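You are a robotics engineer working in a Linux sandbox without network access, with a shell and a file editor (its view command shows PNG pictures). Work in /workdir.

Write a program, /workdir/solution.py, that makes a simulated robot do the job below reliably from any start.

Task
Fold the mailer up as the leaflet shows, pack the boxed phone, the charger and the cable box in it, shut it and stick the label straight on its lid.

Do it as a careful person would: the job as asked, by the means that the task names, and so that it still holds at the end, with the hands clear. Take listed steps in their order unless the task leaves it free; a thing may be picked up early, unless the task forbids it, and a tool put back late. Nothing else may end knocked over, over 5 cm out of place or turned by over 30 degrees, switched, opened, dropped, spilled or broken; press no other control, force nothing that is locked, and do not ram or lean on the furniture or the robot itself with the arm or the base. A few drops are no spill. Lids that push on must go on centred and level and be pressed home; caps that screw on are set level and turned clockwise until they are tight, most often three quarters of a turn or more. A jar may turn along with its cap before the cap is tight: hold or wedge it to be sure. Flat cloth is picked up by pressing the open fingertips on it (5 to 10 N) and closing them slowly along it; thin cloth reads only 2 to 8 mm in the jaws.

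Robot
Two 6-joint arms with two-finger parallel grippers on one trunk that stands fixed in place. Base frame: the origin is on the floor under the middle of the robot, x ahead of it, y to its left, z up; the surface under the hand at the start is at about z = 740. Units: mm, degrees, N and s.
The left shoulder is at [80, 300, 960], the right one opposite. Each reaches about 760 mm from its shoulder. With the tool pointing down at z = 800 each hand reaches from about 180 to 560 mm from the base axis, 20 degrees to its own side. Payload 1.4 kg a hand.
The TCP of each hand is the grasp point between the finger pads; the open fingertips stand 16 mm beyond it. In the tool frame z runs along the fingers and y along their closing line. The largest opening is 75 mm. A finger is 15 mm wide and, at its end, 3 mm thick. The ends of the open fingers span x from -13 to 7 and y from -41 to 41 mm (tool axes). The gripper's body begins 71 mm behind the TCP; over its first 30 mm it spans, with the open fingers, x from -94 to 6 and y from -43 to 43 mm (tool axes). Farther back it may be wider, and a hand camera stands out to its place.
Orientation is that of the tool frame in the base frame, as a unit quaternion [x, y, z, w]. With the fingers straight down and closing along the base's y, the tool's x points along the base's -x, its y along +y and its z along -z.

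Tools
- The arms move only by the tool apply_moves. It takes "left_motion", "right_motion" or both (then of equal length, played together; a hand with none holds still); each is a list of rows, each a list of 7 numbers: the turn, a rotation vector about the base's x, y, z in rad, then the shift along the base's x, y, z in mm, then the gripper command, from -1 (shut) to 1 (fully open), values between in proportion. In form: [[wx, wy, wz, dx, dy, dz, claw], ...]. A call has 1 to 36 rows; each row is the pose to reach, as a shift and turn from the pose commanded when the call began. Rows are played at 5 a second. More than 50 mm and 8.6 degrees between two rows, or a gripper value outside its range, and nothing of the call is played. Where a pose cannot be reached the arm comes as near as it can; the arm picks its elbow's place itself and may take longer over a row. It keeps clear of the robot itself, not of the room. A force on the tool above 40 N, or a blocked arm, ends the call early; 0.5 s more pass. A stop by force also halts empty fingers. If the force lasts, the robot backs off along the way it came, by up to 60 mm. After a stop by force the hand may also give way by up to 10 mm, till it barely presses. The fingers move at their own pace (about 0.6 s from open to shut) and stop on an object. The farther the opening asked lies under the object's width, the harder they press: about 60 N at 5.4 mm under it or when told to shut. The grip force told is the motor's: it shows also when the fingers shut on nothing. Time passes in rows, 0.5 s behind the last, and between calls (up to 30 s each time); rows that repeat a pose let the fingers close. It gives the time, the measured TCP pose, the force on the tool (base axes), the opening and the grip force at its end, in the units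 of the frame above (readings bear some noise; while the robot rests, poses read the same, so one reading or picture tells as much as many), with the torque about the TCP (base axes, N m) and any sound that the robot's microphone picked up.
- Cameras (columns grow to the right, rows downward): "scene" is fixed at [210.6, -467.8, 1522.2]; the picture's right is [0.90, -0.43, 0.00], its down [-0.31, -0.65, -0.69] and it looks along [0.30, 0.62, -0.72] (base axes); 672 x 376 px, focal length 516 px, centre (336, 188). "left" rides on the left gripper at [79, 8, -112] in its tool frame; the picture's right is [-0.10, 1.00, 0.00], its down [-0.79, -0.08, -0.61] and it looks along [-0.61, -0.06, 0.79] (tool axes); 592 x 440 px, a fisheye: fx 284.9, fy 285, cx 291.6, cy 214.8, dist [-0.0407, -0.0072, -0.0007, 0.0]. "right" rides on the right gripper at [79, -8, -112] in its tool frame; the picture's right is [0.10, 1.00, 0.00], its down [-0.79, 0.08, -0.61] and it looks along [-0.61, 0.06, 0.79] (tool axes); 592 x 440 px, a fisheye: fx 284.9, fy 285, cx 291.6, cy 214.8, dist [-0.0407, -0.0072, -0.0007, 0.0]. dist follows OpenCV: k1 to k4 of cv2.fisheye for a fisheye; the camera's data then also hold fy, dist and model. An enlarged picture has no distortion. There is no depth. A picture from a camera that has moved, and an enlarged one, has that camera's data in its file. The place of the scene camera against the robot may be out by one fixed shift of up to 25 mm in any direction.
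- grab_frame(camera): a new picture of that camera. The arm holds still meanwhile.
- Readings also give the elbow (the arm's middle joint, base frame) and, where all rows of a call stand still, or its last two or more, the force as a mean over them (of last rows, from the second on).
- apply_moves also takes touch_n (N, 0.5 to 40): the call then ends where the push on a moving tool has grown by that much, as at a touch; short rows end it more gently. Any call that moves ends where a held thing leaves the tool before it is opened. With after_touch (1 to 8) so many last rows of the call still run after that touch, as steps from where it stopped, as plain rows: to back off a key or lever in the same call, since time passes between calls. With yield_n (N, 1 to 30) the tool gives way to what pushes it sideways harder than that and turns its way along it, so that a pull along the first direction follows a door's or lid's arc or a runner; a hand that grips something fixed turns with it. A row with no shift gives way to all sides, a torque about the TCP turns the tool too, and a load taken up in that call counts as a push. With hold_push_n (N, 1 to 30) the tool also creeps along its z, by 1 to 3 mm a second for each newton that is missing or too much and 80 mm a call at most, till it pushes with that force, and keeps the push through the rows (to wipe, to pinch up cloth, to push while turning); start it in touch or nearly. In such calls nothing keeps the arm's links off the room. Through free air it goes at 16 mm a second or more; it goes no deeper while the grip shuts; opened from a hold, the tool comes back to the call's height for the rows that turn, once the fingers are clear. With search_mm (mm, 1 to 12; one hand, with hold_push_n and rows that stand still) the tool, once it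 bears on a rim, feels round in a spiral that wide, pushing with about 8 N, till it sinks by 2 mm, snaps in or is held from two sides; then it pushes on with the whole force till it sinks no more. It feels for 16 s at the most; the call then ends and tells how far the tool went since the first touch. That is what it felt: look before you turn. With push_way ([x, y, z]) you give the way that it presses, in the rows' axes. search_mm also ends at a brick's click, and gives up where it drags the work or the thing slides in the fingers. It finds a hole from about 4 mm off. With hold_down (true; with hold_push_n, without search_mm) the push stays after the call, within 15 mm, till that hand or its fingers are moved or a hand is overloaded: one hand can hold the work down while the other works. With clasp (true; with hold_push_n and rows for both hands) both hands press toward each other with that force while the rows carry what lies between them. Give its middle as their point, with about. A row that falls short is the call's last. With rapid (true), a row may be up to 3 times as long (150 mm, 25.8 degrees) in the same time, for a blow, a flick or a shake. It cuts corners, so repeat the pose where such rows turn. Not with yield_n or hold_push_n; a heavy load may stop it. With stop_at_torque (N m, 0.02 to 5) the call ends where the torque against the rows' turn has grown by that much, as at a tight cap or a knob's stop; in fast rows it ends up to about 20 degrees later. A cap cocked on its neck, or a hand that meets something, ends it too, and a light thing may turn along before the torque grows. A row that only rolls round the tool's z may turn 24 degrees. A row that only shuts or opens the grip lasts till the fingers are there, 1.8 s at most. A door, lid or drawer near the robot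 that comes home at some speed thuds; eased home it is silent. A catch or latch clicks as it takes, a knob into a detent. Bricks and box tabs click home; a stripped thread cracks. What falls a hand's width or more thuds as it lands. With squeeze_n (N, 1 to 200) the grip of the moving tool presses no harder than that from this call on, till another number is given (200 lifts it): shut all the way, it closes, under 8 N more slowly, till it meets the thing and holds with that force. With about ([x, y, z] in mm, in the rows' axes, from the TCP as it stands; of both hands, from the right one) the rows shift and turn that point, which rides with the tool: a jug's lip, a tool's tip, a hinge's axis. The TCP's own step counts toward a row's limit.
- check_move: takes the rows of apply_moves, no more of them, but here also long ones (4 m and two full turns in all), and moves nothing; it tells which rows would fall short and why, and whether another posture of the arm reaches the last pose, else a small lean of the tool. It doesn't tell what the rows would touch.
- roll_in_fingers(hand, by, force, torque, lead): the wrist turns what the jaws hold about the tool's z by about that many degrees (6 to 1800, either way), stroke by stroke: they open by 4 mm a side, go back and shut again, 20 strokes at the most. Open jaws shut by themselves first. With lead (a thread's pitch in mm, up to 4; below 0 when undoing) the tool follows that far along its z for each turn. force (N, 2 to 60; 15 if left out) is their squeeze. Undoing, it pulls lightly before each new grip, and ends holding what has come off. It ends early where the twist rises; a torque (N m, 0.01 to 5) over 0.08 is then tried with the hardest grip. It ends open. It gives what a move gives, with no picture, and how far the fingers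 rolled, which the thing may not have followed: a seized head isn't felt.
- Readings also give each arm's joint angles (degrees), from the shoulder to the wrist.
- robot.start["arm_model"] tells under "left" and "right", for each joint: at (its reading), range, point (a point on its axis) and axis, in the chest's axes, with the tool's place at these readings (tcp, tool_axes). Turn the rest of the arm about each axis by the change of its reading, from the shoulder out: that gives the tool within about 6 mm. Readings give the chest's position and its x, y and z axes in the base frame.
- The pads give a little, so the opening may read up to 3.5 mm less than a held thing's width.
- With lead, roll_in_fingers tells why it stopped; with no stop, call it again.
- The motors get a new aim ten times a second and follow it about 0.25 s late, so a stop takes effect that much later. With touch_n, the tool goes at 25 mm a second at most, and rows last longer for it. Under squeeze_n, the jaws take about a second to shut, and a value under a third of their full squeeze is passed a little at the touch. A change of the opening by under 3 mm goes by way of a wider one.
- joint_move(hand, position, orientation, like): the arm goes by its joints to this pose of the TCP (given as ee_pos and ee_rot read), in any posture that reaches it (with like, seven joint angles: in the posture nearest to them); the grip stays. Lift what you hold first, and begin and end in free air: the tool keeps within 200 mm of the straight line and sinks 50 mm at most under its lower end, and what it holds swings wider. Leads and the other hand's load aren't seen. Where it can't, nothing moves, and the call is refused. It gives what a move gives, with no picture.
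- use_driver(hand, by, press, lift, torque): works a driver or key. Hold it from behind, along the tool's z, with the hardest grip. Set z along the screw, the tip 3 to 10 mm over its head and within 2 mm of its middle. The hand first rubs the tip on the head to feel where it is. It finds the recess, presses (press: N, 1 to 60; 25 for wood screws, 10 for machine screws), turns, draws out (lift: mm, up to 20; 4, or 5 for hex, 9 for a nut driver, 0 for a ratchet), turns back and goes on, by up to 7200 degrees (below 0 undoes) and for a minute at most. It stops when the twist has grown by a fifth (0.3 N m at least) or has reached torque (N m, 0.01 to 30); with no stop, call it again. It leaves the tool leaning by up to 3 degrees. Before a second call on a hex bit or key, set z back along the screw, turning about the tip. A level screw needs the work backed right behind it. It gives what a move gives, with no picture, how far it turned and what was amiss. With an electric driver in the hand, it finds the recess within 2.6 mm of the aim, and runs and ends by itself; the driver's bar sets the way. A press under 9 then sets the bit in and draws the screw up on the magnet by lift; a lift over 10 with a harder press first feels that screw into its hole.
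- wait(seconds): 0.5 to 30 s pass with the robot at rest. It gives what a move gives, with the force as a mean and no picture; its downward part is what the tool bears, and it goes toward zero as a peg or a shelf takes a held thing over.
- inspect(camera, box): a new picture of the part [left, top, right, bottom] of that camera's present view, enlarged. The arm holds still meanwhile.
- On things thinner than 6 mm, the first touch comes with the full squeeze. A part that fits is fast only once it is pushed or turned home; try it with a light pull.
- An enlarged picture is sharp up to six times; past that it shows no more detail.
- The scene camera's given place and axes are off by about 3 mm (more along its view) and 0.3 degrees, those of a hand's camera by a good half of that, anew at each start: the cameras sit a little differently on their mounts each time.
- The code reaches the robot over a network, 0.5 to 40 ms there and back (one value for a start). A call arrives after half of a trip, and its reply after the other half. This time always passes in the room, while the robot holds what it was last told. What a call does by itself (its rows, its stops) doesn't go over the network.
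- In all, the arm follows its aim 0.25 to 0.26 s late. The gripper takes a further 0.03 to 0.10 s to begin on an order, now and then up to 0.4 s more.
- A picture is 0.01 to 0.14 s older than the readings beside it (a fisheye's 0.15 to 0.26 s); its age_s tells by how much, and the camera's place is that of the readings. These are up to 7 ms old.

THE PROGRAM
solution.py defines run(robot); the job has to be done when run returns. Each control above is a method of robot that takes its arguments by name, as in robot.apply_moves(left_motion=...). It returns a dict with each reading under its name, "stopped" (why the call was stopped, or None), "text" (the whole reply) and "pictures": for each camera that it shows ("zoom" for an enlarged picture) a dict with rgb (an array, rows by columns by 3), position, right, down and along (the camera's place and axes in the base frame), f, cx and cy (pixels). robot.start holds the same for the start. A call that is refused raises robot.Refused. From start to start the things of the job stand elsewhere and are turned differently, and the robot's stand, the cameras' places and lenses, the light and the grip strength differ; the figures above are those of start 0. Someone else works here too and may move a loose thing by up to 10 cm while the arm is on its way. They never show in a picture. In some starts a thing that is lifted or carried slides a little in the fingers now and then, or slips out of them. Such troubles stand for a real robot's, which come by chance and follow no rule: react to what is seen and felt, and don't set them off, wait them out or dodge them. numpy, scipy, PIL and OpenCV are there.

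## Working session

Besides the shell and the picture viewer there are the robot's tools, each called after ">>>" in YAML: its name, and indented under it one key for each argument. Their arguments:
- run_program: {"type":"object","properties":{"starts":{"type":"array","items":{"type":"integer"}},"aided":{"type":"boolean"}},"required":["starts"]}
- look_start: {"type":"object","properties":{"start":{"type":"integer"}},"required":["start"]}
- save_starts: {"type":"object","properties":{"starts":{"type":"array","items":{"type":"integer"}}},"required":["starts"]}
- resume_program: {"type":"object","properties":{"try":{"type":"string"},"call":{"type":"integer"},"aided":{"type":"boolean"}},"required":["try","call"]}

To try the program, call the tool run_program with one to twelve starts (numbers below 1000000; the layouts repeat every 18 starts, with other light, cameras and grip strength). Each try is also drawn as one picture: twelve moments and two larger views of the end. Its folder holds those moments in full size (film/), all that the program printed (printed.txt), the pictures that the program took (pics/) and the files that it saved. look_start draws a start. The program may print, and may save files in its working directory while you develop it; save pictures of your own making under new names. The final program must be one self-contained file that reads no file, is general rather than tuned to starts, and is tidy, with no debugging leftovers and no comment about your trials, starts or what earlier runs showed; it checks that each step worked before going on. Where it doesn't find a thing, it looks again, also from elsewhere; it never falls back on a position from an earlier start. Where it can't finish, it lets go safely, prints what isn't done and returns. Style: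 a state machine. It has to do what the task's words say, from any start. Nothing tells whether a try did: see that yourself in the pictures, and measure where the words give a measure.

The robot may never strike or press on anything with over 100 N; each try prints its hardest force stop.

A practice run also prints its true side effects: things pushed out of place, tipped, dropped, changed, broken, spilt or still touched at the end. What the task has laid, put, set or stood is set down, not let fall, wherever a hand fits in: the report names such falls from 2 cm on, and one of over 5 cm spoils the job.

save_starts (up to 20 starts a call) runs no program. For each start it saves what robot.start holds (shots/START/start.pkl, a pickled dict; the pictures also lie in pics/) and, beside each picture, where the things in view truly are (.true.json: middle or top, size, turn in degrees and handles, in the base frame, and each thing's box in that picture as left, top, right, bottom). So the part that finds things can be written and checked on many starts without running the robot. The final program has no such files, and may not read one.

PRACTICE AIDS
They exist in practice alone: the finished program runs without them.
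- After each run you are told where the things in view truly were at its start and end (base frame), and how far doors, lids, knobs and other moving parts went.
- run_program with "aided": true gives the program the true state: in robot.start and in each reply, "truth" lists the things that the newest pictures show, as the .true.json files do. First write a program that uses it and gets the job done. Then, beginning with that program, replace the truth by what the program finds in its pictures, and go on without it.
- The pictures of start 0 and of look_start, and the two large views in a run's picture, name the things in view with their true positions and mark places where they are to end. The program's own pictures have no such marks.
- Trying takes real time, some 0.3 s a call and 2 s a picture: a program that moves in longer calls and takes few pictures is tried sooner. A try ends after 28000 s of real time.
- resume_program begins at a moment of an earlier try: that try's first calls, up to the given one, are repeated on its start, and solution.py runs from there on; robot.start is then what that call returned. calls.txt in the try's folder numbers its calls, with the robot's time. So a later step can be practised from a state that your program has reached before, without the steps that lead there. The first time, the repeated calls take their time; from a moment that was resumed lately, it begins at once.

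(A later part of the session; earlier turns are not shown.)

```bash
cd /workdir; cat dbg.py; cat solution.py; cat lg.sh
```

```text
from core import *
import core, pickle, json, os, glob, time
np.set_printoptions(precision=1,suppress=True,linewidth=170)
TN={'front wall':'front','back wall':'back','lid':'lid','tuck flap':'flap'}
for n,e in (('right','R'),('left','L')):
    TN.update({f'{n} front ear':'front ear'+e,f'{n} back ear':'back ear'+e,f'{n} lid wing':'wing'+e,f'{n} outer wall':'outer'+e,f'{n} wall top':'top'+e,f'{n} inner wall':'inner'+e})
def draw(pic,frames,scale=1):
    im=cv2.resize(pic['rgb'][...,::-1],None,fx=scale,fy=scale,interpolation=cv2.INTER_CUBIC)
    _,Q,X,kind=visible_edges(frames,pic['position'])
    for p,k in zip(project(Q,pic),kind):
        if np.abs(p).max()<2000: cv2.circle(im,(int((p[0]+.5)*scale*4-2),int((p[1]+.5)*scale*4-2)),3,[(0,0,255),(0,255,0),(255,0,0)][k],-1,cv2.LINE_AA,2)
    return im
class Spy:
    """wraps robot: keeps the newest truth, counts calls"""
    def __init__(s,robot,n=0,start=None):
        s.r=robot; s.start=start or robot.start; s.Refused=robot.Refused; s.truth={}; s.fresh={}; s.n=n; s.note(robot.start); s.last=robot.start
    def say(s,*a): pass
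    def note(s,r):
        t=r.get('truth')
        if t is None: return
        if isinstance(t,dict): t=t['things']
        s.fresh={x['name']:x for x in t}; s.truth.update(s.fresh)
    def __getattr__(s,k):
        f=getattr(s.r,k)
        def g(**kw):
            r=f(**kw); s.n+=1; s.note(r)
            if 'clock' in r: s.last=r
            if r.get('stopped'): print('STOPPED',s.n,r['stopped'])
            ex=[l for l in r['text'].splitlines() if not l.startswith(('left_','right_','left joints','right joints','chest','clock','taken','stops so far','stopped in')) and 'times; it has' not in l]
            if ex and k in('apply_moves','wait'): s.say('TEXT',s.n,ex)
            return r
        return g
    def angles(s,fresh=True): return {TN[n[7:]]:round(t['now']) for n,t in (s.fresh if fresh else s.truth).items() if n[7:] in TN}
    def mailer(s):
        m=s.truth['mailer']; return [int(x) for x in (*m['centre'],m['yaw'],m['tilt'])]
def tip(rig,h): return apply(inverse(rig.world.mailer),apply(rig.world.tool(h),TIP))
def lean(az,tilt,roll=0): return yaw_turn(az)@turn([0,-tilt,0])@yaw_turn(roll)@DOWN
def short(A): return ' '.join(f"{k.replace('front ear','fe').replace('back ear','be')}={v:.0f}" for k,v in A.items() if abs(v)>1.5)
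SKIP=('fit','view','track','slide','step','let_go','shapes','send','line','log','robot','rig','world','arms','eyes','folder','packer','closer','labeller','mover')
def parts(job): return {'job':job,'rig':job.rig,'world':job.rig.world,**job.rig.arms,**{k:v for k,v in vars(job).items() if k in('eyes','folder','packer','closer','labeller','mover')}}
def checkpoint(job,tag=''):
    r=job.rig.robot; os.makedirs('/workdir/ck',exist_ok=True)
    rep=job.rig.robot.wait(seconds=0.5); job.rig.take(rep)
    def ok(v):
        try: pickle.dumps(v); return True
        except Exception: return False
    st={n:{k:v for k,v in vars(o).items() if k not in SKIP and ok(v)} for n,o in parts(job).items()}
    key=np.array([rep['clock'],*rep['left_ee_pos'],*rep['right_ee_pos']])
    start={k:v for k,v in r.start.items() if k!='pictures'}; start['pictures']={c:{**p,'rgb':p['rgb'] if c=='scene' else None} for c,p in r.start['pictures'].items()}
    pickle.dump((st,r.n,r.truth,start),open('/workdir/ck/'+'_'.join(f'{x:.2f}' for x in key)+'.pkl','wb')); print(f' CK{tag}{r.n} t{rep["clock"]:.0f} c{time.process_time():.0f}')
def restore(robot,path=None):
    s=robot.start
    if path is None:
        if s['clock']<0.01: return Job(Spy(robot)),False
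        key=np.array([s['clock'],*s['left_ee_pos'],*s['right_ee_pos']])
        fs=glob.glob('/workdir/ck/*.pkl'); d=[np.abs(np.array([float(x) for x in os.path.basename(f)[:-4].split('_')])-key).sum() for f in fs]
        path=fs[int(np.argmin(d))]
        if min(d)>2: print('restore mismatch',min(d))
    st,n,truth,start=pickle.load(open(path,'rb'))
    spy=Spy(robot,n,start); spy.truth={**truth,**spy.truth}; job=Job(spy)
    for name,o in parts(job).items(): vars(o).update(st.get(name,{}))
    return job,True
def truth_boxes(rig,T=None):
    T=T or rig.robot.truth
    for n,k in (('boxed phone','phone'),('charger','charger'),('cable box','cable box')):
        t=T[n]; rig.boxes[k]=pose(t['centre'],yaw_turn(t['yaw'])),vec(*t['size'])/2
    t=T['label']; L=pose([*t['centre'][:2],740+40],yaw_turn(t['yaw']))
    rig.boxes['feeder']=L@pose((0,41,-2.5)),vec(60,59,37.5); rig.boxes['label']=L@pose((0,0,35)),vec(30,42,1)
    far=card_cloud(panel_frames(rig.world.mailer,{}))[:,0].max()
    rig.boxes['leaflet']=pose(vec(far+25,0,740),turn([0,-50,0]))@pose((200,0,-10)),vec(200,300,10)
def calibrate(job):
    rig=job.rig; robot=rig.robot; w=rig.world
    m=robot.truth['mailer']; w.x[30:33]=[m['yaw'],*m['centre'][:2]]
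    vs=[rig.view(c,robot.start['pictures'][c]) for c in ('left','right','scene')]
    for v in vs: w.aim(v,8 if v.camera!='scene' else 2)
    v=vs[2]; w.x[27:30]=cross(np.radians(v.rest[:3]),w.mailer[:3,3]-v.raw['position']); v.rest[:]=0
    f,s=w.fit(vs,(12,8,5,3,2,2))
    c=apply(w.mailer,(0,30,0))*[1,1,0]+[10,0,0]
    for tilt,roll,p in ((25,50,(0,120,860)),(20,-40,(-40,110,850)),(30,0,(20,90,840))):
        rig.move(200,**{h:[Stop(pose(c+vec(*p)*[1,SIDE[h],1],lean(-35*SIDE[h],tilt,roll*SIDE[h])),0)] for h in HANDS})
        vs=[rig.view(c) for c in HANDS]
        for v in vs: w.aim(v,3)
        f,s=w.fit(vs)
    print('cal',f.sum(),s.sum(),w.x[30:34],robot.mailer())
    truth_boxes(rig)
NV=[0]
def report(job,tag,views=None,sync=False):
    """take pictures, print truth against the estimate; sync: adopt the truth"""
    rig=job.rig; r=rig.robot; w=rig.world; A={}; vs=[]
    for c in views or ('scene',):
        vs.append(rig.close_up(apply(w.mailer,(0,30,50)),150) if c=='scene' else rig.view(c)); A.update(r.angles())
    print(f'{tag} #{r.n} true: {short(A)} {r.mailer()} L{tip(rig,"left")} R{tip(rig,"right")}')
    for v in vs: v.maps=v.colour=None
    NV[0]+=1; pickle.dump((w.x.copy(),w.P.copy(),vs,r.angles(False),A,r.mailer(),r.start['arm_model']),open(f'look_{r.n:03d}.pkl','wb'))
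    if sync:
        for k,v in A.items(): w.expect(k,v,1)
        m=r.mailer()
        if abs(m[0]-w.x[31])>5 or abs(m[1]-w.x[32])>5 or abs(wrap(m[3]-w.x[30]))>2: print('  mailer moved',w.x[30:33])
    return A
Stop.torque=np.zeros(3)
def logged(job):
    """one line per move into log.txt"""
    rig=job.rig; r=rig.robot; w=rig.world; out=open('log.txt','w',buffering=1)
    def line(hands):
        M=inverse(w.mailer); fr=sys._getframe(2); names=[]
        while fr and fr.f_code.co_name!='run':
            if fr.f_code.co_name not in('send','play','follow','go','move','take'): names.append(fr.f_code.co_name)
            fr=fr.f_back
        s=f'{r.n} t{r.last.get("clock",0):.0f} {"<".join(names[:2])}'
        for h in HANDS:
            a=rig.arms[h]; g=rig.goal[h]
            if h in hands or (g is not None and g.load.any()):
                t=tip(rig,h); e=t-apply(M,apply(g.T,TIP)) if g is not None else vec(0,0,0)
                s+=f' {h[0].upper()}{t} e{e} felt{(M[:3,:3]@rig.felt(h)).round().astype(int)} F{np.linalg.norm(a.force):.0f}'
                if a.opening>0.3: s+=f' o{a.opening:.1f}/{r.last.get(h+"_gripper_force",0):.0f}'
        out.write(' '.join((s+f' | {short(r.angles())} m{r.mailer()[:2]}{r.mailer()[3:]}').split()).replace('[ ','[')+'\n')
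    real=rig.send
    def send(rows,options):
        try: real(rows,options)
        finally: line(rows[0])
    rig.send=send; rig.log=lambda *a:out.write(' '.join(map(str,a))+'\n'); rig.line=lambda:line(()); r.say=rig.log
import sys
_restore=restore
def restore(robot,path=None):
    job,resumed=_restore(robot,path); logged(job); return job,resumed
def snap(w,v,tag):
    if v is not None: cv2.imwrite(f'fit_{tag}.png',draw(w.pic(v),w.frames(),2))
def desc(w,way):
    M=inverse(w.mailer); out=[]
    for T in way.posture.T[[1,-1]]:
        L=M@T; b=-L[:3,2]; out.append(f'tip{apply(L,TIP).round()} az{heading(b):.0f} tilt{np.degrees(np.arccos(b[2])):.0f} x{L[:3,0]}')
    return ' '.join((f'{way.hand} {way.cost:.1f} '+' -> '.join(out)).split())
def refit(job,hand,loose=(2,6)):
    w=job.world; v=job.rig.view(hand); m=job.rig.robot.mailer()
    if 'mailer' in job.rig.robot.fresh and not getattr(job,'dry',0) and np.hypot(m[0]-w.x[31],m[1]-w.x[32])>12: print('  SYNC mailer',m,w.x[30:33]); w.x[30:33]=m[3],m[0],m[1]
    w.loosen(*loose); w.fit([v]); snap(w,v,job.rig.robot.n)
    if v is not None: job.rig.log('fit',w.x[30:34],short(w.angles),'| true',short(job.rig.robot.angles()))
def do_push(job,name,plans,sec,keep=False,hands=HANDS):
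    f=job.folder; rig=job.rig; w=job.world
    c,work,hold=min((f.two_handed(*f.push_plan(name,*p),hands) for p in plans),key=lambda r:r[0])
    if c>=100:
        for p in plans:
            for h in hands: why(job,f.best_way(*f.push_plan(name,*p),[h]))
        raise Trouble('no way')
    print(name,round(c,1),desc(w,work),'\n  hold',desc(w,hold).split('->')[1])
    f.hold(hold); rig.travel(work.hand,work.stops); refit(job,work.hand,(1,3)); f.push(work,name,sec)
    if not keep: f.release()
    return work
def why(job,way):
    rig=job.rig; w=job.world; P=way.posture; a=rig.arms[way.hand]; q=P.q-w.offset(way.hand)
    print('   ',desc(w,way)); print('    margin',a.margin(q).round(),'worst q',q[np.argmin(a.margin(q))].round(),'table',P.from_table(w.table).min().round(),{n:int(P.from_box(*b).min()) for n,b in rig.boxes.items() if P.from_box(*b).min()<25})
    out=[]
    for k,s in enumerate(way.stops):
        g={n:P.from_cloud(apply(w.frames(**s.shape)[n],CARD_POINTS[n]),slice(k,k+1))[0] for n in NAMES if n not in s.touch}; n=min(g,key=g.get); out.append(f'{n}:{g[n]:.0f}')
    print('    card',*out)

def do_roll(job,e):
    f=job.folder; rig=job.rig; w=job.world; h={'L':'left','R':'right'}[e]
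    work=f.best_way(*f.roll_plan(e),[h]); hold=f.best_way(*f.pinch_plan(e),[OTHER[h]],lambda way:f.crowding(work,way),30)
    print('roll',e,desc(w,work),'\n  hold',desc(w,hold).split('->')[0],f.crowding(work,hold))
    if work.cost+hold.cost>100: why(job,work); why(job,hold); raise Trouble('no way')
    rig.travel(hold.hand,hold.stops); refit(job,hold.hand,(1,3)); f.pinch(hold)
    rig.travel(h,work.stops); refit(job,h,(1,3)); f.roll(work,e); f.release()

def do_side(job,e,steps='fbnr',to=None):
    f=job.folder; rig=job.rig; w=job.world; h={'L':'left','R':'right'}[e]; s=SIGN[e]
    if to:
        keep=w.x[30:33].copy(); w.x[30:33]=to; roll=f.best_way(*f.roll_plan(e),[h]); hold=f.best_way(*f.pinch_plan(e),[OTHER[h]],lambda way:f.crowding(roll,way),30); print(f.crowding(roll,hold)); w.x[30:33]=keep
        rig.travel(hold.hand,hold.build()); refit(job,hold.hand,(1,3)); f.pinch(hold); f.slide(*to)
    if f.holding: hold=Way(f.holding,None,[rig.here(f.holding)],rig.posture(f.holding,[rig.here(f.holding)]*2),0); roll=f.best_way(*f.roll_plan(e),[h],lambda way:f.crowding(way,hold))
    else: roll=f.best_way(*f.roll_plan(e),[h]); hold=f.best_way(*f.pinch_plan(e),[OTHER[h]],lambda way:f.crowding(roll,way),30)
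    print('roll',e,desc(w,roll),'\n  hold',desc(w,hold).split('->')[0],f.crowding(roll,hold))
    if roll.cost+hold.cost>100: why(job,roll); why(job,hold); raise Trouble('no way')
    if not f.holding: rig.travel(hold.hand,hold.stops); refit(job,hold.hand,(1,3)); f.pinch(hold)
    def push(name,plans,sec):
        way=min((f.best_way(*f.push_plan(name,*p),[h],lambda way:f.crowding(way,hold),150) for p in plans),key=lambda way:way.cost)
        print(name,desc(w,way),f.crowding(way,hold))
        if way.cost>100: why(job,way); raise Trouble('no way')
        rig.travel(h,way.stops); refit(job,h,(1,3)); f.push(way,name,sec); report(job,name,(h,),sync=True)
    n='back ear'+e
    if 'b' in steps: push(n,[(n,((146.3*s,72),(146.3*s,90)),146,16,None,None,8)],6)
    n='front ear'+e
    if 'f' in steps: push(n,[(n,((146.3*s,-72),(146.3*s,-95)),146,16),(n,((128*s,-108),(138*s,-108)),146,22)],6)
    if 'n' in steps: push('back',[('back',((93*s,90),(93*s,108)),93,14)],1)
    if 'f' in steps: checkpoint(job,'ears')
    if 'r' in steps:
        rig.travel(h,roll.stops); refit(job,h,(1,3)); f.roll(roll,e); f.release()
def do_wings(job):
    c=job.closer; rig=job.rig; w=job.world
    for e,h,bend in (('L','left',None),('R','right',106)):
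        n='wing'+e; work=c.best_way(*c.wing_plan(e),[h],None,100); hold=c.best_way(*c.clamp_plan(bend),[OTHER[h]],lambda way:c.crowding(work,way.part(0,3)),40)
        print(n,desc(w,work),'\n  hold',desc(w,hold),c.crowding(work,hold.part(0,3)))
        if work.cost+hold.cost>100: why(job,work); why(job,hold); raise Trouble('no way')
        rig.travel(hold.hand,hold.stops[:3]); refit(job,hold.hand,(1,3)); c.pinch(hold)
        rig.travel(h,work.build()); refit(job,h,(1,3)); c.push(work,n,6); report(job,n,(h,),sync=True)
        if bend: c.bend(hold,2)
        else: c.release()
    report(job,'flap',sync=True)
def do_tuck(job,hands=HANDS):
    c=job.closer; rig=job.rig; w=job.world
    cost,work,hold=c.two_handed(*c.tuck_plan(),hands,(4,None),c.backstop_way)
    print('tuck',cost,desc(w,work),[round(s.grip) for s in work.stops],'\n  hold',desc(w,hold))
    if cost>100: why(job,work); why(job,hold); raise Trouble('no way')
    rig.travel(work.hand,work.stops); refit(job,work.hand,(1,3)); c.draw_lid(work); c.back_up(hold); report(job,'drawn',(work.hand,)); c.tuck(work); c.release(); report(job,'tucked',(work.hand,'scene'),sync=True)

def pack_view(v):
    d={k:x for k,x in vars(v).items() if k not in('maps','colour')}; d['raw']={**v.raw,'rgb':cv2.imencode('.png',v.raw['rgb'])[1]}; d['rest']=v.rest.copy(); return d
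def unpack_view(d):
    v=View(d['camera'],{**d['raw'],'rgb':cv2.imdecode(d['raw']['rgb'],1)},d['hands'],d['balls'],d['q'],d['way']); v.rest=d['rest'].copy(); return v
def off_text(job):
    r=job.rig.robot; w=job.world; T=r.angles(False); m=r.mailer()
    bad=' '.join(f"{k.replace('front ear','fe').replace('back ear','be')}:{w.angles[k]:.0f}!{v}" for k,v in T.items() if abs(v-w.angles[k])>5)
    return f'd[{wrap(w.x[30]-m[3]):.0f} {w.x[31]-m[0]:.0f} {w.x[32]-m[1]:.0f}] {bad}'
def watched(job,troubles=3,until=None,again=2):
    """checkpoints, truth against estimate, recordings of every track"""
    rig=job.rig; r=rig.robot; w=job.world; e=job.eyes; left=[troubles]; last=[None]
    fit=w.fit
    def fitted(views,*a,**k): last[0]=fit(views,*a,**k); return last[0]
    w.fit=fitted; track=e.track; view=rig.view; seen={}
    def viewed(*a,**k): v=view(*a,**k); seen.update(r.angles()); return v
    rig.view=viewed
    def tracked(views,moved=(1,3),**ranges):
        rec=dict(x=w.x.copy(),P=w.P.copy(),views=[pack_view(v) for v in views],moved=moved,ranges=ranges,true=r.angles(False),m=r.mailer(),marks=w.tip_marks,model=r.start['arm_model'],fresh=dict(seen)); ok='FAILED'
        try: track(views,moved,**ranges); ok=''
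        finally:
            pickle.dump(rec,open(f'tr_{r.n:04d}.pkl','wb')); seen.clear()
            rig.log(f'  track {r.n} {ok} {last[0][0].sum()}/{last[0][1].sum()}',off_text(job))
            if ok: print(f'  track {r.n} {ok} {last[0][0].sum()}/{last[0][1].sum()}',off_text(job))
    e.track=tracked; step=job.step; let_go=job.let_go; slide=job.mover.slide
    def slid(route):
        a=r.mailer(); job.slides=getattr(job,'slides',0)+1
        if job.slides>12: raise KeyboardInterrupt
        try: slide(route)
        finally: print(f'  slide {a[3]},{a[0]},{a[1]} for {route[:14][-1].round().astype(int)} -> {r.mailer()[3]},{r.mailer()[0]},{r.mailer()[1]} #{r.n}',off_text(job))
    job.mover.slide=slid
    def let(): left[0]-=1; let_go()
    job.let_go=let
    def stepped(*s):
        rig.log('=====',*s); n=r.n; step(*s)
        if s[0]=='look' or job.unsure is None:
            m=r.mailer(); print(f'{" ".join(getattr(job,"worked",s) if s[0]=="look" else s)}: {short(r.angles(False))} m{m[3]},{m[0]},{m[1]}',off_text(job),end=''); checkpoint(job)
            if until and until(job): raise KeyboardInterrupt
        if s[0]!='look': job.worked=s
        if left[0]<=0 or job.unsure is None and job.state() and job.tries[job.state()]>=again: raise KeyboardInterrupt
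    job.step=stepped
def drive(robot,troubles=3,until=None,before=None,again=2):
    job,resumed=restore(robot); watched(job,troubles,until,again)
    if resumed: job.tries.clear()
    if before: before(job)
    try: job.run()
    except KeyboardInterrupt: pass
import sys; sys.path.insert(0,'/workdir')
from dbg import *
def run(robot):
    drive(robot,2,lambda job:job.state()[0]=='pack')
#!/bin/bash
# lg.sh RUN FROM TO [keys regex] : compact log
python - "$@" <<'P'
import sys,re,glob
f=glob.glob(f'/workdir/runs/{sys.argv[1]}*/log.txt')[0]; a,b=int(sys.argv[2]),int(sys.argv[3]); keys=sys.argv[4] if len(sys.argv)>4 else '.'; n=0
for l in open(f):
    t=l.split()
    if t[0].isdigit(): n=int(t[0])
    if not a<=n<=b or re.search('fly<|land<hold|release<|settle<',l): continue
    if t[0].isdigit():
        head,tail=l.split(' | '); 
        parts=re.split(r' (?=[LR]\[)',head)
        keep=[p for p in parts[1:] if not re.search(r'felt\[[^\]]* -(1[4-9]|2\d)\]|o2\.\d/(5|6)\d',p)] or parts[1:]
        if len(parts)>2 and t[2].startswith(('braced<roll','roll')): keep=[p for p in parts[1:] if not re.search(r'o[12]\.\d/(5|6)\d',p)] or keep
        ang,m=tail.rsplit('m[',1)
        l=' '.join([t[0],t[2].split('<')[0],*[re.sub(r' F\d+','',re.sub(r'-?\d+\.\d*',lambda x:str(round(float(x[0]))),p)) for p in keep],*[x for x in ang.split() if re.match(keys,x)],re.sub(r'[\[\],]+',' ',m).strip()])
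    print(l.strip()[:200])
P
```

```bash
cd /workdir; sed -n 274,300p src/d_world.py; sed -n 1,16p src/f_eyes.py; ./lg.sh 086_start10 200 262 'outerR|topR|innerR|feR|beR|back|front' | cut -c1-170
```

```text
                step = np.linalg.solve(A, J.T @ (W * offset) - prior @ (x - mean))
            x += step
            self.x = x[:self.SIZE]
            for view, rest in zip(views, x[self.SIZE:].reshape(-1, 6)):
                view.rest = rest
            good = (weight > 0.05) & (np.abs(offset - J @ step) < 1.3)
            found, sought = np.bincount(panel[good], minlength=len(NAMES)), np.bincount(panel, minlength=len(NAMES))
        self.P = np.linalg.inv(A)[:self.SIZE, :self.SIZE]
        self.P = (self.P + self.P.T) / 2
        return found, sought


# ---------------------------------------------------------------- finding things

LENS = vec(79, 0, -112)                             # a hand's camera in its tool frame
CLEAR_SIGHT = unit(vec(-0.33, 0, 1))                # the way it looks past the fingers
HALF_SIZE = {"phone": vec(28, 65, 10), "cable box": vec(17, 40, 9), "charger": vec(20, 24, 13), "label": vec(30, 42, 0),
             "feeder": vec(60, 59, 37.5)}
GOODS = ("phone", "charger", "cable box")


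def looking(eye, target, up=(-1, 0, 0)):
    """Tool pose from which the camera at eye sees a target past the fingers, with the picture's top toward up."""
    sight = unit(target - eye)
    return tip_at(eye, axes(sight, cross(sight, vec(*up))) @ axes(CLEAR_SIGHT, (0, 1, 0)).T, LENS)


200 braced R[95 -16 30] e[0 -4 -2] felt[0 0 1] feR=98 front=85 beR=95 395  8 -89  0
201 braced R[85 -8 33] e[0 2 1] felt[-2 0 -1] feR=108 beR=95 front=85 back=78 395  8 -89  0
202 braced R[72 -11 33] e[-1 -1 0] felt[-1 0 -1] feR=119 beR=95 front=85 back=78 395  8 -89  0
203 braced R[59 -15 34] e[-1 0 0] felt[0 0 0] feR=130 front=85 beR=95 back=78 395  8 -89  0
204 braced R[46 -23 36] e[-1 0 1] felt[0 -1 0] feR=143 front=85 beR=95 back=78 395  8 -89  0
206 braced R[149 -31 58] e[1 1 -1] felt[0 0 0] front=85 feR=68 beR=95 back=78 395  7 -89  0
track 208  386/461 d[-0 -2 -4] beL:-0!-13
track 210  182/240 d[-1 -2 -4] beL:-0!-13
211 push R[109 -30 32] e[-1 2 2] felt[-1 0 -1] feR=72 front=85 beR=95 back=78 395  7 -89  0
212 braced R[102 -24 33] e[-1 2 2 ] felt[0 0 0] feR=83 front=85 beR=95 395  7 -89  0
213 braced R[93 -22 33] e[-1 0 2] felt[-1 0 0] feR=93 front=85 beR=95 395  7 -89  0
214 braced R[83 -21 34] e[-1 -1 2 ] felt[-1 0 -1] feR=105 front=85 beR=95 back=78 395  7 -89  0
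215 braced R[73 -20 34] e[-2 1 2 ] felt[0 0 0] feR=118 front=85 beR=95 back=78 395  7 -89  0
216 braced R[66 -28 31] e[2 -5 -2] felt[-1 0 0] feR=134 front=85 beR=95 back=78 395  7 -89  0
217 braced R[56 -34 32] e[2 -5 -3] felt[0 0 0] feR=148 front=85 beR=95 back=78 395  7 -89  0
219 braced R[146 -34 56] e[1 4 -1] felt[0 0 1] front=85 feR=88 beR=95 back=78 395  7 -89  0
track 221  352/418 d[-1 -2 -4] beL:-0!-13
track 223  228/286 d[-1 2 -3] beL:-0!-13
224 push R[90 77 35] e[1 -1 0] felt[-1 1 -1] beR=95 front=85 back=78 feR=88 395  7 -89  0
225 braced R[90 70 31] e[1 -4 -5] felt[-1 0 0] beR=95 front=85 back=79 feR=88 395  7 -89  0
226 braced R[90 65 32] e[1 -4 -5] felt[-1 -1 0] beR=95 front=85 feR=88 back=86 395  7 -89  0
228 braced R[119 55 59] e[1 -1 -2] felt[0 0 0] beR=95 front=85 feR=88 395  7 -89  0
track 230  358/438 d[-1 -2 -4] beL:-0!-13
track 232  339/411 d[0 -7 -5] beL:-0!-13
233 roll L[-58 -56 46 ] e[0 2 6] felt[2 0 -4] o2/59 front=85 back=81 feR=88 394  9 -89  11
234 roll R[200 -25 29] e[5 -1 -1] felt[-3 2 -2] front=85 feR=88 back=81 395  11 -89  10
235 roll L[-48 -58 30] e[1 1 0 ] felt[0 0 -12] o2/59 innerR=8 front=87 topR=9 outerR=18 feR=88 back=81 beR=95 393  5 -88  0
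236 braced R[173 -22 68] e[1 2 2] felt[-1 0 0] innerR=8 front=87 topR=9 outerR=40 feR=88 beR=95 back=81 393  5 -88  0
237 braced R[147 -22 88] e[0 2 0] felt[-1 0 0] innerR=7 front=87 topR=8 outerR=57 feR=88 beR=95 393  5 -88  0
238 braced R[122 -23 99] e[0 1 1] felt[-1 0 -2] innerR=6 front=87 topR=7 feR=88 outerR=72 beR=95 393  5 -88  0
239 braced R[96 -22 102] e[-2 2 2] felt[-1 0 -1] innerR=5 front=87 topR=6 feR=89 outerR=88 beR=95 393  5 -88  0
240 braced R[84 -23 98] e[0 1 2] felt[-1 0 -2] o10/0 innerR=13 front=87 topR=16 feR=90 outerR=90 beR=95 393  5 -88  0
241 braced R[80 -23 85] e[-3 0 2] felt[0 1 -3] o40/0 innerR=14 topR=42 front=87 feR=90 outerR=90 beR=95 393  5 -88  0
242 braced R[82 -24 68] e[-5 0 1] felt[1 0 -2] o62/0 topR=71 innerR=13 feR=89 front=87 outerR=88 beR=95 393  5 -88  0
243 braced R[78 -24 58] e[-6 0 4] felt[1 1 -5] o60/0 topR=80 innerR=15 feR=90 outerR=90 front=87 beR=105 back=82 393  5 -88  0
244 braced R[80 -26 45] e[-4 -2 3] felt[1 1 -4] o52/0 topR=64 innerR=54 feR=90 outerR=90 front=87 beR=102 back=82 393  5 -88  0
245 braced R[83 -24 26] e[-2 0 -3] felt[1 0 -1] o46/1 feR=89 innerR=59 outerR=88 topR=82 front=87 beR=89 back=83 393  5 -88  0
246 braced R[84 -24 17] e[-2 0 1] felt[1 0 -2] o40/1 feR=89 innerR=69 outerR=88 topR=82 front=87 beR=89 back=83 393  5 -88  0
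247 braced R[88 -23 15] e[0 1 -2] felt[0 0 1] o22/1 feR=89 innerR=83 outerR=89 topR=83 front=87 beR=89 back=83 393  5 -88  0
248 roll R[93 -22 16 ] e[0 3 -5 ] felt[0 -1 3] o8/41 feR=90 outerR=90 innerR=110 topR=70 front=87 beR=90 back=83 393  5 -88  0
249 roll R[94 -24 12 ] e[1 0 -9 ] felt[0 0 -23] o8/41 feR=90 outerR=90 innerR=110 topR=70 front=87 beR=90 back=83 393  5 -88  0
250 roll R[94 -24 12 ] e[1 0 -9 ] felt[0 0 -23] o8/41 feR=90 outerR=90 innerR=110 topR=70 front=87 beR=90 back=83 393  5 -88  0
251 roll R[94 -24 12 ] e[1 0 -9 ] felt[0 0 -23] o8/41 feR=90 outerR=90 innerR=110 topR=70 front=87 beR=90 back=83 393  5 -88  0
252 roll R[94 -24 12 ] e[1 0 -9 ] felt[0 0 -23] o8/41 feR=90 outerR=90 innerR=110 topR=70 front=87 beR=90 back=83 393  5 -88  0
253 roll R[94 -24 12 ] e[1 0 -9 ] felt[0 0 -23] o8/40 feR=90 outerR=90 innerR=110 topR=70 front=87 beR=90 back=83 393  5 -88  0
254 roll R[94 -22 16] e[1 2 -5] felt[0 -1 3] o8/44 feR=90 outerR=90 innerR=110 topR=70 front=87 beR=90 back=83 393  5 -88  0
255 roll R[89 -22 22] e[-4 3 1] felt[1 0 0] o36/0 feR=89 innerR=91 outerR=88 topR=65 front=87 beR=89 back=83 393  5 -88  0
256 roll R[93 -32 92] e[0 3 2] felt[0 0 -1] o36/0 front=87 innerR=65 feR=88 topR=46 outerR=52 beR=88 393  4 -88  0
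===== look
track 260  486/664 d[-1 -2 -4] topR:26!46 innerR:87!65 beR:96!88 beL:-0!-13
===== make_side R
track 263  185/257 d[-1 -2 -3] topR:26!46 innerR:86!65 beR:95!88 beL:-0!-13
```

```bash
cd /workdir; ./lg.sh 086_start8 290 362 'outer|top|inner|back|front' | grep -E 'roll|braced|track|====' | tail -32 | cut -c1-190
```

```text
track 323  259/370 d[0 -4 2] feR:61!90 innerL:93!99 topL:94!80
track 325  121/201 d[0 -5 1] feR:61!90 innerL:93!99 topL:94!80
327 braced R[96 68 36] e[1 -2 -3] felt[-1 0 -1] front=86 innerL=99 topL=80 outerL=90 376  35 -93  0
329 braced R[115 45 62] e[2 0 -1] felt[-2 1 -2] front=86 innerL=99 topL=80 outerL=90 376  35 -93  0
track 331  273/365 d[0 -5 1] feR:61!90 innerL:93!99 topL:93!80 beR:88!83
track 333  279/465 d[1 -7 1] feR:61!90 innerL:93!99 topL:94!80 beR:88!83
334 roll L[-58 -55 39] e[-9 -2 -4] felt[1 -1 1] o2/57 front=86 innerL=99 topL=80 outerL=90 back=85 379  45 -92  12
335 roll R[196 -24 30] e[0 -3 0] felt[-2 1 -2] front=86 innerL=99 topL=80 outerL=90 back=85 378  44 -92  12
336 roll L[-39 -56 29] e[0 -2 -1] felt[0 0 -9] o2/57 innerR=8 front=87 topR=9 innerL=99 topL=80 outerL=90 outerR=17 377  32 -93  0
337 braced R[171 -22 67] e[-1 0 1] felt[0 0 1] innerR=8 front=87 topR=9 innerL=99 topL=80 outerL=90 outerR=39 377  32 -93  0
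338 braced R[148 -21 88] e[1 1 0] felt[-3 0 -2] innerR=6 front=87 topR=7 innerL=99 topL=80 outerL=90 outerR=57 377  32 -93  0
339 braced R[121 -21 99] e[-1 0 1] felt[-1 0 -1] innerR=6 front=87 topR=6 innerL=99 topL=80 outerL=90 outerR=73 377  32 -93  0
340 braced R[96 -21 103 ] e[-2 0 2 ] felt[-1 0 -2] innerR=5 front=87 topR=6 innerL=99 topL=80 outerL=90 outerR=87 377  32 -93  0
341 braced R[84 -21 98] e[0 0 2] felt[-1 0 -2] o10/0 innerR=12 front=87 topR=14 innerL=99 topL=80 outerL=90 outerR=90 377  32 -93  0
342 braced R[81 -21 84] e[-2 -1 2] felt[0 0 -3] o40/0 innerR=13 topR=39 front=87 innerL=99 topL=80 outerR=90 outerL=90 377  32 -93  0
343 braced R[83 -22 68] e[-4 -1 2] felt[1 0 -3] o62/0 innerR=12 topR=68 front=87 outerR=87 innerL=99 topL=80 outerL=90 377  32 -93  0
344 braced R[83 -23 54 ] e[-2 -2 0 ] felt[1 0 -3] o60/0 topR=92 innerR=11 front=87 outerR=85 innerL=99 topL=80 outerL=90 377  32 -93  0
345 braced R[83 -24 45] e[-1 -3 3] felt[0 0 -4] o51/1 topR=86 innerR=31 outerR=87 front=87 innerL=99 topL=80 outerL=90 377  32 -93  0
346 braced R[83 -23 29 ] e[-2 -2 0 ] felt[1 0 -2] o46/0 innerR=39 topR=97 outerR=88 front=87 innerL=99 topL=80 outerL=90 377  32 -93  0
347 braced R[80 -20 16 ] e[-6 2 0 ] felt[1 0 -1] o40/0 innerR=49 outerR=89 topR=97 front=87 innerL=99 topL=80 outerL=90 377  32 -93  0
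348 braced R[87 -20 16] e[-2 2 -1] felt[0 0 1] o23/8 innerR=70 outerR=89 topR=92 front=87 innerL=99 topL=80 outerL=90 377  32 -93  0
349 roll R[93 -18 17] e[0 4 -4] felt[0 -1 2] o9/25 innerR=110 outerR=90 topR=70 front=87 innerL=99 topL=80 outerL=90 377  33 -92  0
350 roll R[95 -20 13] e[2 1 -8] felt[0 -1 -24] o9/26 innerR=109 outerR=90 topR=71 front=87 innerL=99 topL=80 outerL=90 377  32 -92  0
351 roll R[95 -20 13] e[2 1 -8] felt[0 -1 -24] o9/25 innerR=109 outerR=90 topR=72 front=87 innerL=99 topL=80 outerL=90 377  32 -92  0
352 roll R[95 -20 13] e[2 2 -8] felt[0 -1 -24] o9/25 innerR=106 outerR=90 topR=74 front=87 innerL=99 topL=80 outerL=90 377  32 -92  0
353 roll R[95 -20 13 ] e[2 2 -8 ] felt[0 -1 -24] o9/25 innerR=104 outerR=90 topR=76 front=87 innerL=99 topL=80 outerL=90 377  32 -92  0
354 roll R[94 -20 13] e[1 2 -8] felt[0 -1 -24] o9/25 innerR=102 outerR=90 topR=78 front=87 innerL=99 topL=80 outerL=90 377  32 -93  0
355 roll R[94 -19 16 ] e[1 3 -5 ] felt[0 -1 3] o9/42 innerR=102 outerR=90 topR=78 front=87 innerL=99 topL=80 outerL=90 377  32 -93  0
356 roll R[93 -21 20] e[0 0 -1] felt[0 0 0] o36/0 innerR=101 outerR=90 topR=78 front=87 innerL=99 topL=80 outerL=90 377  32 -93  0
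357 roll R[92 -28 92] e[-1 0 1] felt[0 0 0] o36/0 front=87 topR=78 innerL=99 topL=80 outerL=90 innerR=101 outerR=90 377  32 -93  0
===== look
track 361  540/886 d[-0 -3 2] feR:61!90 topR:96!78 innerR:91!101 innerL:92!99 topL:89!80
```

```bash
cd /workdir; grep -E '^(248|249|250|251|252|253|254) ' runs/086_start10/log.txt | cut -c1-150; grep -E '^(349|350|351|352|353|354|355) |TEXT 35' runs/086_start8/log.txt | cut -c1-150;  grep -E '^(24[0-9]|25[0-2]) roll|TEXT 2[45]' runs/086_start8/log.txt | cut -c1-250
```

```text
248 t475 roll<make_side L[-48. -57.3 29.9] e[1. 1.2 0.1] felt[0 0 -11] F12 o2.4/59 R[93.3 -21.5 16. ] e[0.3 2.8 -5. ] felt[0 -1 3] F9 o8.4/41 | feR=90
249 t478 roll<make_side L[-48. -57.2 29.9] e[1. 1.4 0.1] felt[0 0 -11] F11 o2.4/59 R[94.4 -24. 12. ] e[1.4 0.3 -9. ] felt[0 0 -23] F15 o8.4/41 | feR=9
250 t480 roll<make_side L[-47.9 -57.2 29.8] e[1.1 1.4 -0. ] felt[0 0 -11] F11 o2.4/59 R[94.3 -24. 12. ] e[1.3 0.3 -9. ] felt[0 0 -23] F16 o8.4/41 | fe
251 t482 roll<make_side L[-47.9 -57.2 29.8] e[1.1 1.4 -0. ] felt[0 0 -11] F12 o2.4/59 R[94.4 -24. 12. ] e[1.4 0.3 -9. ] felt[0 0 -23] F16 o8.4/41 | fe
252 t483 roll<make_side L[-47.9 -57.1 29.9] e[1.1 1.5 0.1] felt[0 0 -11] F11 o2.4/59 R[94.4 -24. 12. ] e[1.4 0.3 -9. ] felt[0 0 -23] F17 o8.4/41 | feR
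253 t485 roll<make_side L[-47.9 -57.1 29.9] e[1.1 1.5 0.1] felt[0 0 -10] F12 o2.4/59 R[94.4 -24. 12. ] e[1.4 0.3 -9. ] felt[0 0 -23] F16 o8.4/40 | feR
254 t488 roll<make_side L[-47.8 -57.1 30. ] e[1.2 1.5 0.2] felt[0 0 -11] F12 o2.4/59 R[94.1 -22. 15.9] e[1.1 2.3 -5.1] felt[0 -1 3] F8 o8.4/44 | feR=9
349 t676 roll<make_side L[-39.2 -55.3 29.1] e[-0.1 -1.9 -1.5] felt[0 0 -9] F12 o2.4/57 R[92.8 -17.7 16.9] e[-0.2 3.7 -4.1] felt[0 -1 2] F9 o8.8/25 | f
350 t679 roll<make_side L[-39.1 -54.8 29. ] e[-0. -1.5 -1.6] felt[0 0 -8] F10 o2.4/57 R[94.8 -20.1 13.3] e[1.8 1.3 -7.7] felt[0 -1 -24] F20 o8.8/26 | 
351 t680 roll<make_side L[-39.1 -54.9 29. ] e[-0. -1.5 -1.6] felt[0 0 -8] F11 o2.4/57 R[94.8 -20. 13.2] e[1.8 1.4 -7.8] felt[0 -1 -24] F20 o8.8/25 | f
352 t687 roll<make_side L[-39.2 -54.8 28.9] e[-0.1 -1.4 -1.6] felt[0 0 -9] F11 o2.4/58 R[94.7 -19.8 13.1] e[1.7 1.6 -7.9] felt[0 -1 -24] F21 o8.8/25 |
353 t694 roll<make_side L[-39.1 -54.8 28.9] e[0. -1.4 -1.6] felt[0 0 -9] F11 o2.4/57 R[94.6 -19.6 13. ] e[1.6 1.8 -8. ] felt[0 -1 -24] F20 o8.8/25 | f
354 t700 roll<make_side L[-39.1 -54.8 29. ] e[0. -1.4 -1.6] felt[0 0 -9] F11 o2.4/57 R[94.4 -19.5 13.1] e[1.4 1.9 -7.9] felt[0 -1 -24] F20 o8.8/25 | f
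355 t703 roll<make_side L[-39. -54.9 29.1] e[0. -1.5 -1.5] felt[0 0 -9] F13 o2.4/56 R[93.7 -18.6 16. ] e[0.7 2.8 -5. ] felt[0 -1 3] F5 o8.8/42 | feR=9
TEXT 247 ['heard: click, click']
```

```bash
cd /workdir; grep -E '^24[0-9] |^25[0-2] |TEXT 2[45]' runs/086_start8/log.txt | sed -E 's/R\[[^|]*\|/|/' | cut -c1-180; grep -l 'click' runs/0[67]*/log.txt
```

```text
240 t473 braced<roll L[-81.9 -23.5 55.4] e[3.1 -0.8 1.4] felt[-1 1 -4] F8 o60.2/0 | topL=86 innerL=14 feL=90 outerL=86 front=87 beL=93 feR=-8 back=84 m[389, 30][-93, 0]
241 t475 braced<roll L[-81.5 -24.6 43. ] e[2.5 -1.9 1. ] felt[-1 1 -4] F6 o52.1/0 | topL=79 innerL=40 feL=90 outerL=87 front=87 beL=93 feR=-8 back=84 m[389, 30][-93, 0]
242 t476 braced<roll L[-82.4 -23.2 27.5] e[2.6 -0.4 -1.5] felt[-1 0 -2] F5 o46.5/1 | feL=90 innerL=43 topL=94 outerL=88 front=87 beL=90 feR=-8 back=85 m[389, 30][-93, 0]
243 t477 braced<roll L[-82.2 -21.9 16.2] e[3.8 0.9 0.2] felt[-1 0 -2] F5 o39.5/0 | feL=90 innerL=54 outerL=89 topL=95 front=87 beL=90 feR=-8 back=85 m[389, 30][-93, 0]
244 t478 braced<roll L[-86.7 -21.4 16.4] e[2.3 1.4 -0.6] felt[-1 0 1] F6 o23.4/10 | feL=89 innerL=68 outerL=89 topL=94 front=87 beL=89 feR=-8 back=85 m[389, 30][-93, 0]
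245 t479 roll<make_side L[-91.7 -19.9 19.2] e[1.3 2.9 -1.8] felt[0 0 1] F8 o8.8/22 | feL=90 innerL=112 outerL=90 topL=68 front=88 beL=90 feR=-8 back=85 m[390, 29][-94, 2]
246 t482 roll<make_side L[-92. -21.1 13.9] e[1. 1.7 -7.1] felt[-1 0 -24] F20 o8.4/57 | feL=90 innerL=110 outerL=90 topL=70 front=87 beL=90 feR=-8 back=85 m[389, 29][-94, 0]
TEXT 247 ['heard: click, click']
247 t484 roll<make_side L[-91.9 -20.2 13.3] e[1.1 2.5 -7.7] felt[-1 0 -23] F20 o9.1/16 | feL=90 innerL=100 outerL=90 topL=80 front=87 beL=90 feR=-8 back=85 m[389, 29][-94, 0]
248 t486 roll<make_side L[-92.3 -21.4 8. ] e[0.7 1.4 -13. ] felt[-1 -1 -20] F18 o9.4/10 | feL=90 outerL=90 innerL=100 topL=80 front=87 beL=90 feR=-8 back=85 m[389, 29][-94, 0]
249 t489 roll<make_side L[-92.1 -20. 10.8] e[0.9 2.8 -10.2] felt[-1 -2 7] F9 o8.4/58 | feL=90 outerL=90 innerL=100 topL=80 front=87 beL=90 feR=-8 back=85 m[389, 30][-94, 0]
250 t490 roll<make_side L[-93.9 -25.5 19.5] e[-0.9 -2.8 -1.5] felt[0 0 1] F4 o35.3/0 | feL=90 outerL=90 innerL=99 topL=80 front=87 beL=90 feR=-8 back=85 m[389, 30][-94, 0]
251 t492 roll<make_side L[-91.7 -30.7 91.1] e[1.3 -0.3 0.6] felt[0 0 0] F4 o35.3/0 | front=87 topL=80 feR=-8 feL=90 innerL=99 outerL=90 beL=90 back=85 m[389, 30][-94, 0]
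252 t495 release<make_side | topL=80 feL=90 feR=-8 innerL=99 outerL=90 beL=90 front=87 m[389, 30][-94, 0]
```

```bash
cd /workdir; for r in 070 071 072 073; do echo == $r; f=$(ls runs/$r*/log.txt); grep -E 'innerR=(9|1[01])[0-9]|TEXT' $f | sed -E 's/L\[[^R|]*//; s/e\[[^]]*\]//' | grep -oE '^[0-9]+ t[0-9]+|felt\[[^]]*\]|o[0-9.]+/[0-9]+|innerR=[0-9]+|topR=[0-9]+|click' | tr '\n' ' ' | sed -E 's/ ([0-9]+ t[0-9]+)/\n\1/g' | head -9; echo; done; grep -E 'prise' runs/086_start8/log.txt | cut -c1-40 | awk '{print $4}' | cut -c1 | uniq -c;  grep -E 'prise' runs/086_start10/log.txt | cut -c1-40 | awk '{print $4}' | cut -c1 | uniq -c; sed -n '247,251p' runs/086_start10/calls.txt | cut -c1-200
```

```text
== 070
241 t475 felt[-1 0 -1] o14.4/9 innerR=104 topR=70
242 t476 felt[0 -1 1] o8.6/29 innerR=110 topR=70
243 t478 felt[0 0 -10] o8.6/29 innerR=110 topR=70
244 t479 felt[0 0 -15] o8.6/29 innerR=110 topR=70
245 t480 felt[0 0 -20] o8.6/29 innerR=110 topR=70
246 t481 felt[-1 0 -25] o8.6/29 innerR=110 topR=70
247 t484 felt[0 0 1] o8.6/29 innerR=110 topR=70
248 t486 felt[0 0 0] o35.6/0 innerR=109 topR=70
249 t487 felt[0 0 -1] o35.6/0 topR=70 innerR=109 
== 071
242 t476 felt[0 -1 1] o8.6/33 innerR=112 topR=68
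243 t477 felt[0 0 1] o16.8/1 innerR=99 topR=72
244 t478 felt[0 0 0] o14.2/9 innerR=103 topR=70
245 t480 felt[0 0 -11] o13.2/8 innerR=104 topR=70
246 t482 felt[0 0 -15] o11.6/7 innerR=108 topR=69
247 t483 felt[0 0 -19] o10.0/9 innerR=109 topR=69
248 t484 felt[0 0 -24] o10.0/9 innerR=109 topR=69
249 t487 felt[1 -1 2] o9.0/11 innerR=110 topR=70
250 t488 felt[0 0 -1] o36.0/1 innerR=109 topR=70 
== 072
242 t476 felt[0 0 -1] o22.0/0 innerR=92 topR=75
242 t476 felt[0 0 -1] o22.0/0 innerR=92 topR=75
243 t477 felt[0 -1 1] o8.6/41 innerR=110 topR=70
244 t480 felt[0 0 -24] o8.4/41 innerR=110 topR=70
245 t482 felt[0 0 -24] o8.4/41 innerR=110 topR=70
246 t483 felt[0 0 -24] o8.4/41 innerR=110 topR=70
247 t484 felt[0 0 -24] o8.4/41 innerR=110 topR=70
248 t486 felt[0 0 -24] o8.4/41 innerR=110 topR=70
249 t487 felt[0 0 -24] o8.4/41 innerR=110 topR=70

== 073
241 t475 felt[0 0 0] o22.0/1 innerR=92 topR=75
241 t475 felt[0 0 0] o22.0/1 innerR=92 topR=75
242 t476 felt[0 -1 2] o8.4/59 innerR=111 topR=69
243 t479 felt[-1 0 -24] o8.4/59 innerR=111 topR=69
244 t481 felt[-1 0 -24] o8.8/21 innerR=111 topR=70
245 t483 felt[0 0 -24] o9.0/16 innerR=106 topR=74
246 t484 felt[0 0 -23] o9.0/16 innerR=100 topR=81
247 t487 felt[0 -1 4] o8.4/58 innerR=100 topR=81
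248 t489 felt[0 0 0] o36.4/0 innerR=99 topR=80

     21 L
      7 R
     21 R
      7 L
247 473.7 s apply_moves
248 475.0 s apply_moves
249 478.0 s apply_moves
250 479.7 s apply_moves
251 481.5 s apply_moves
```

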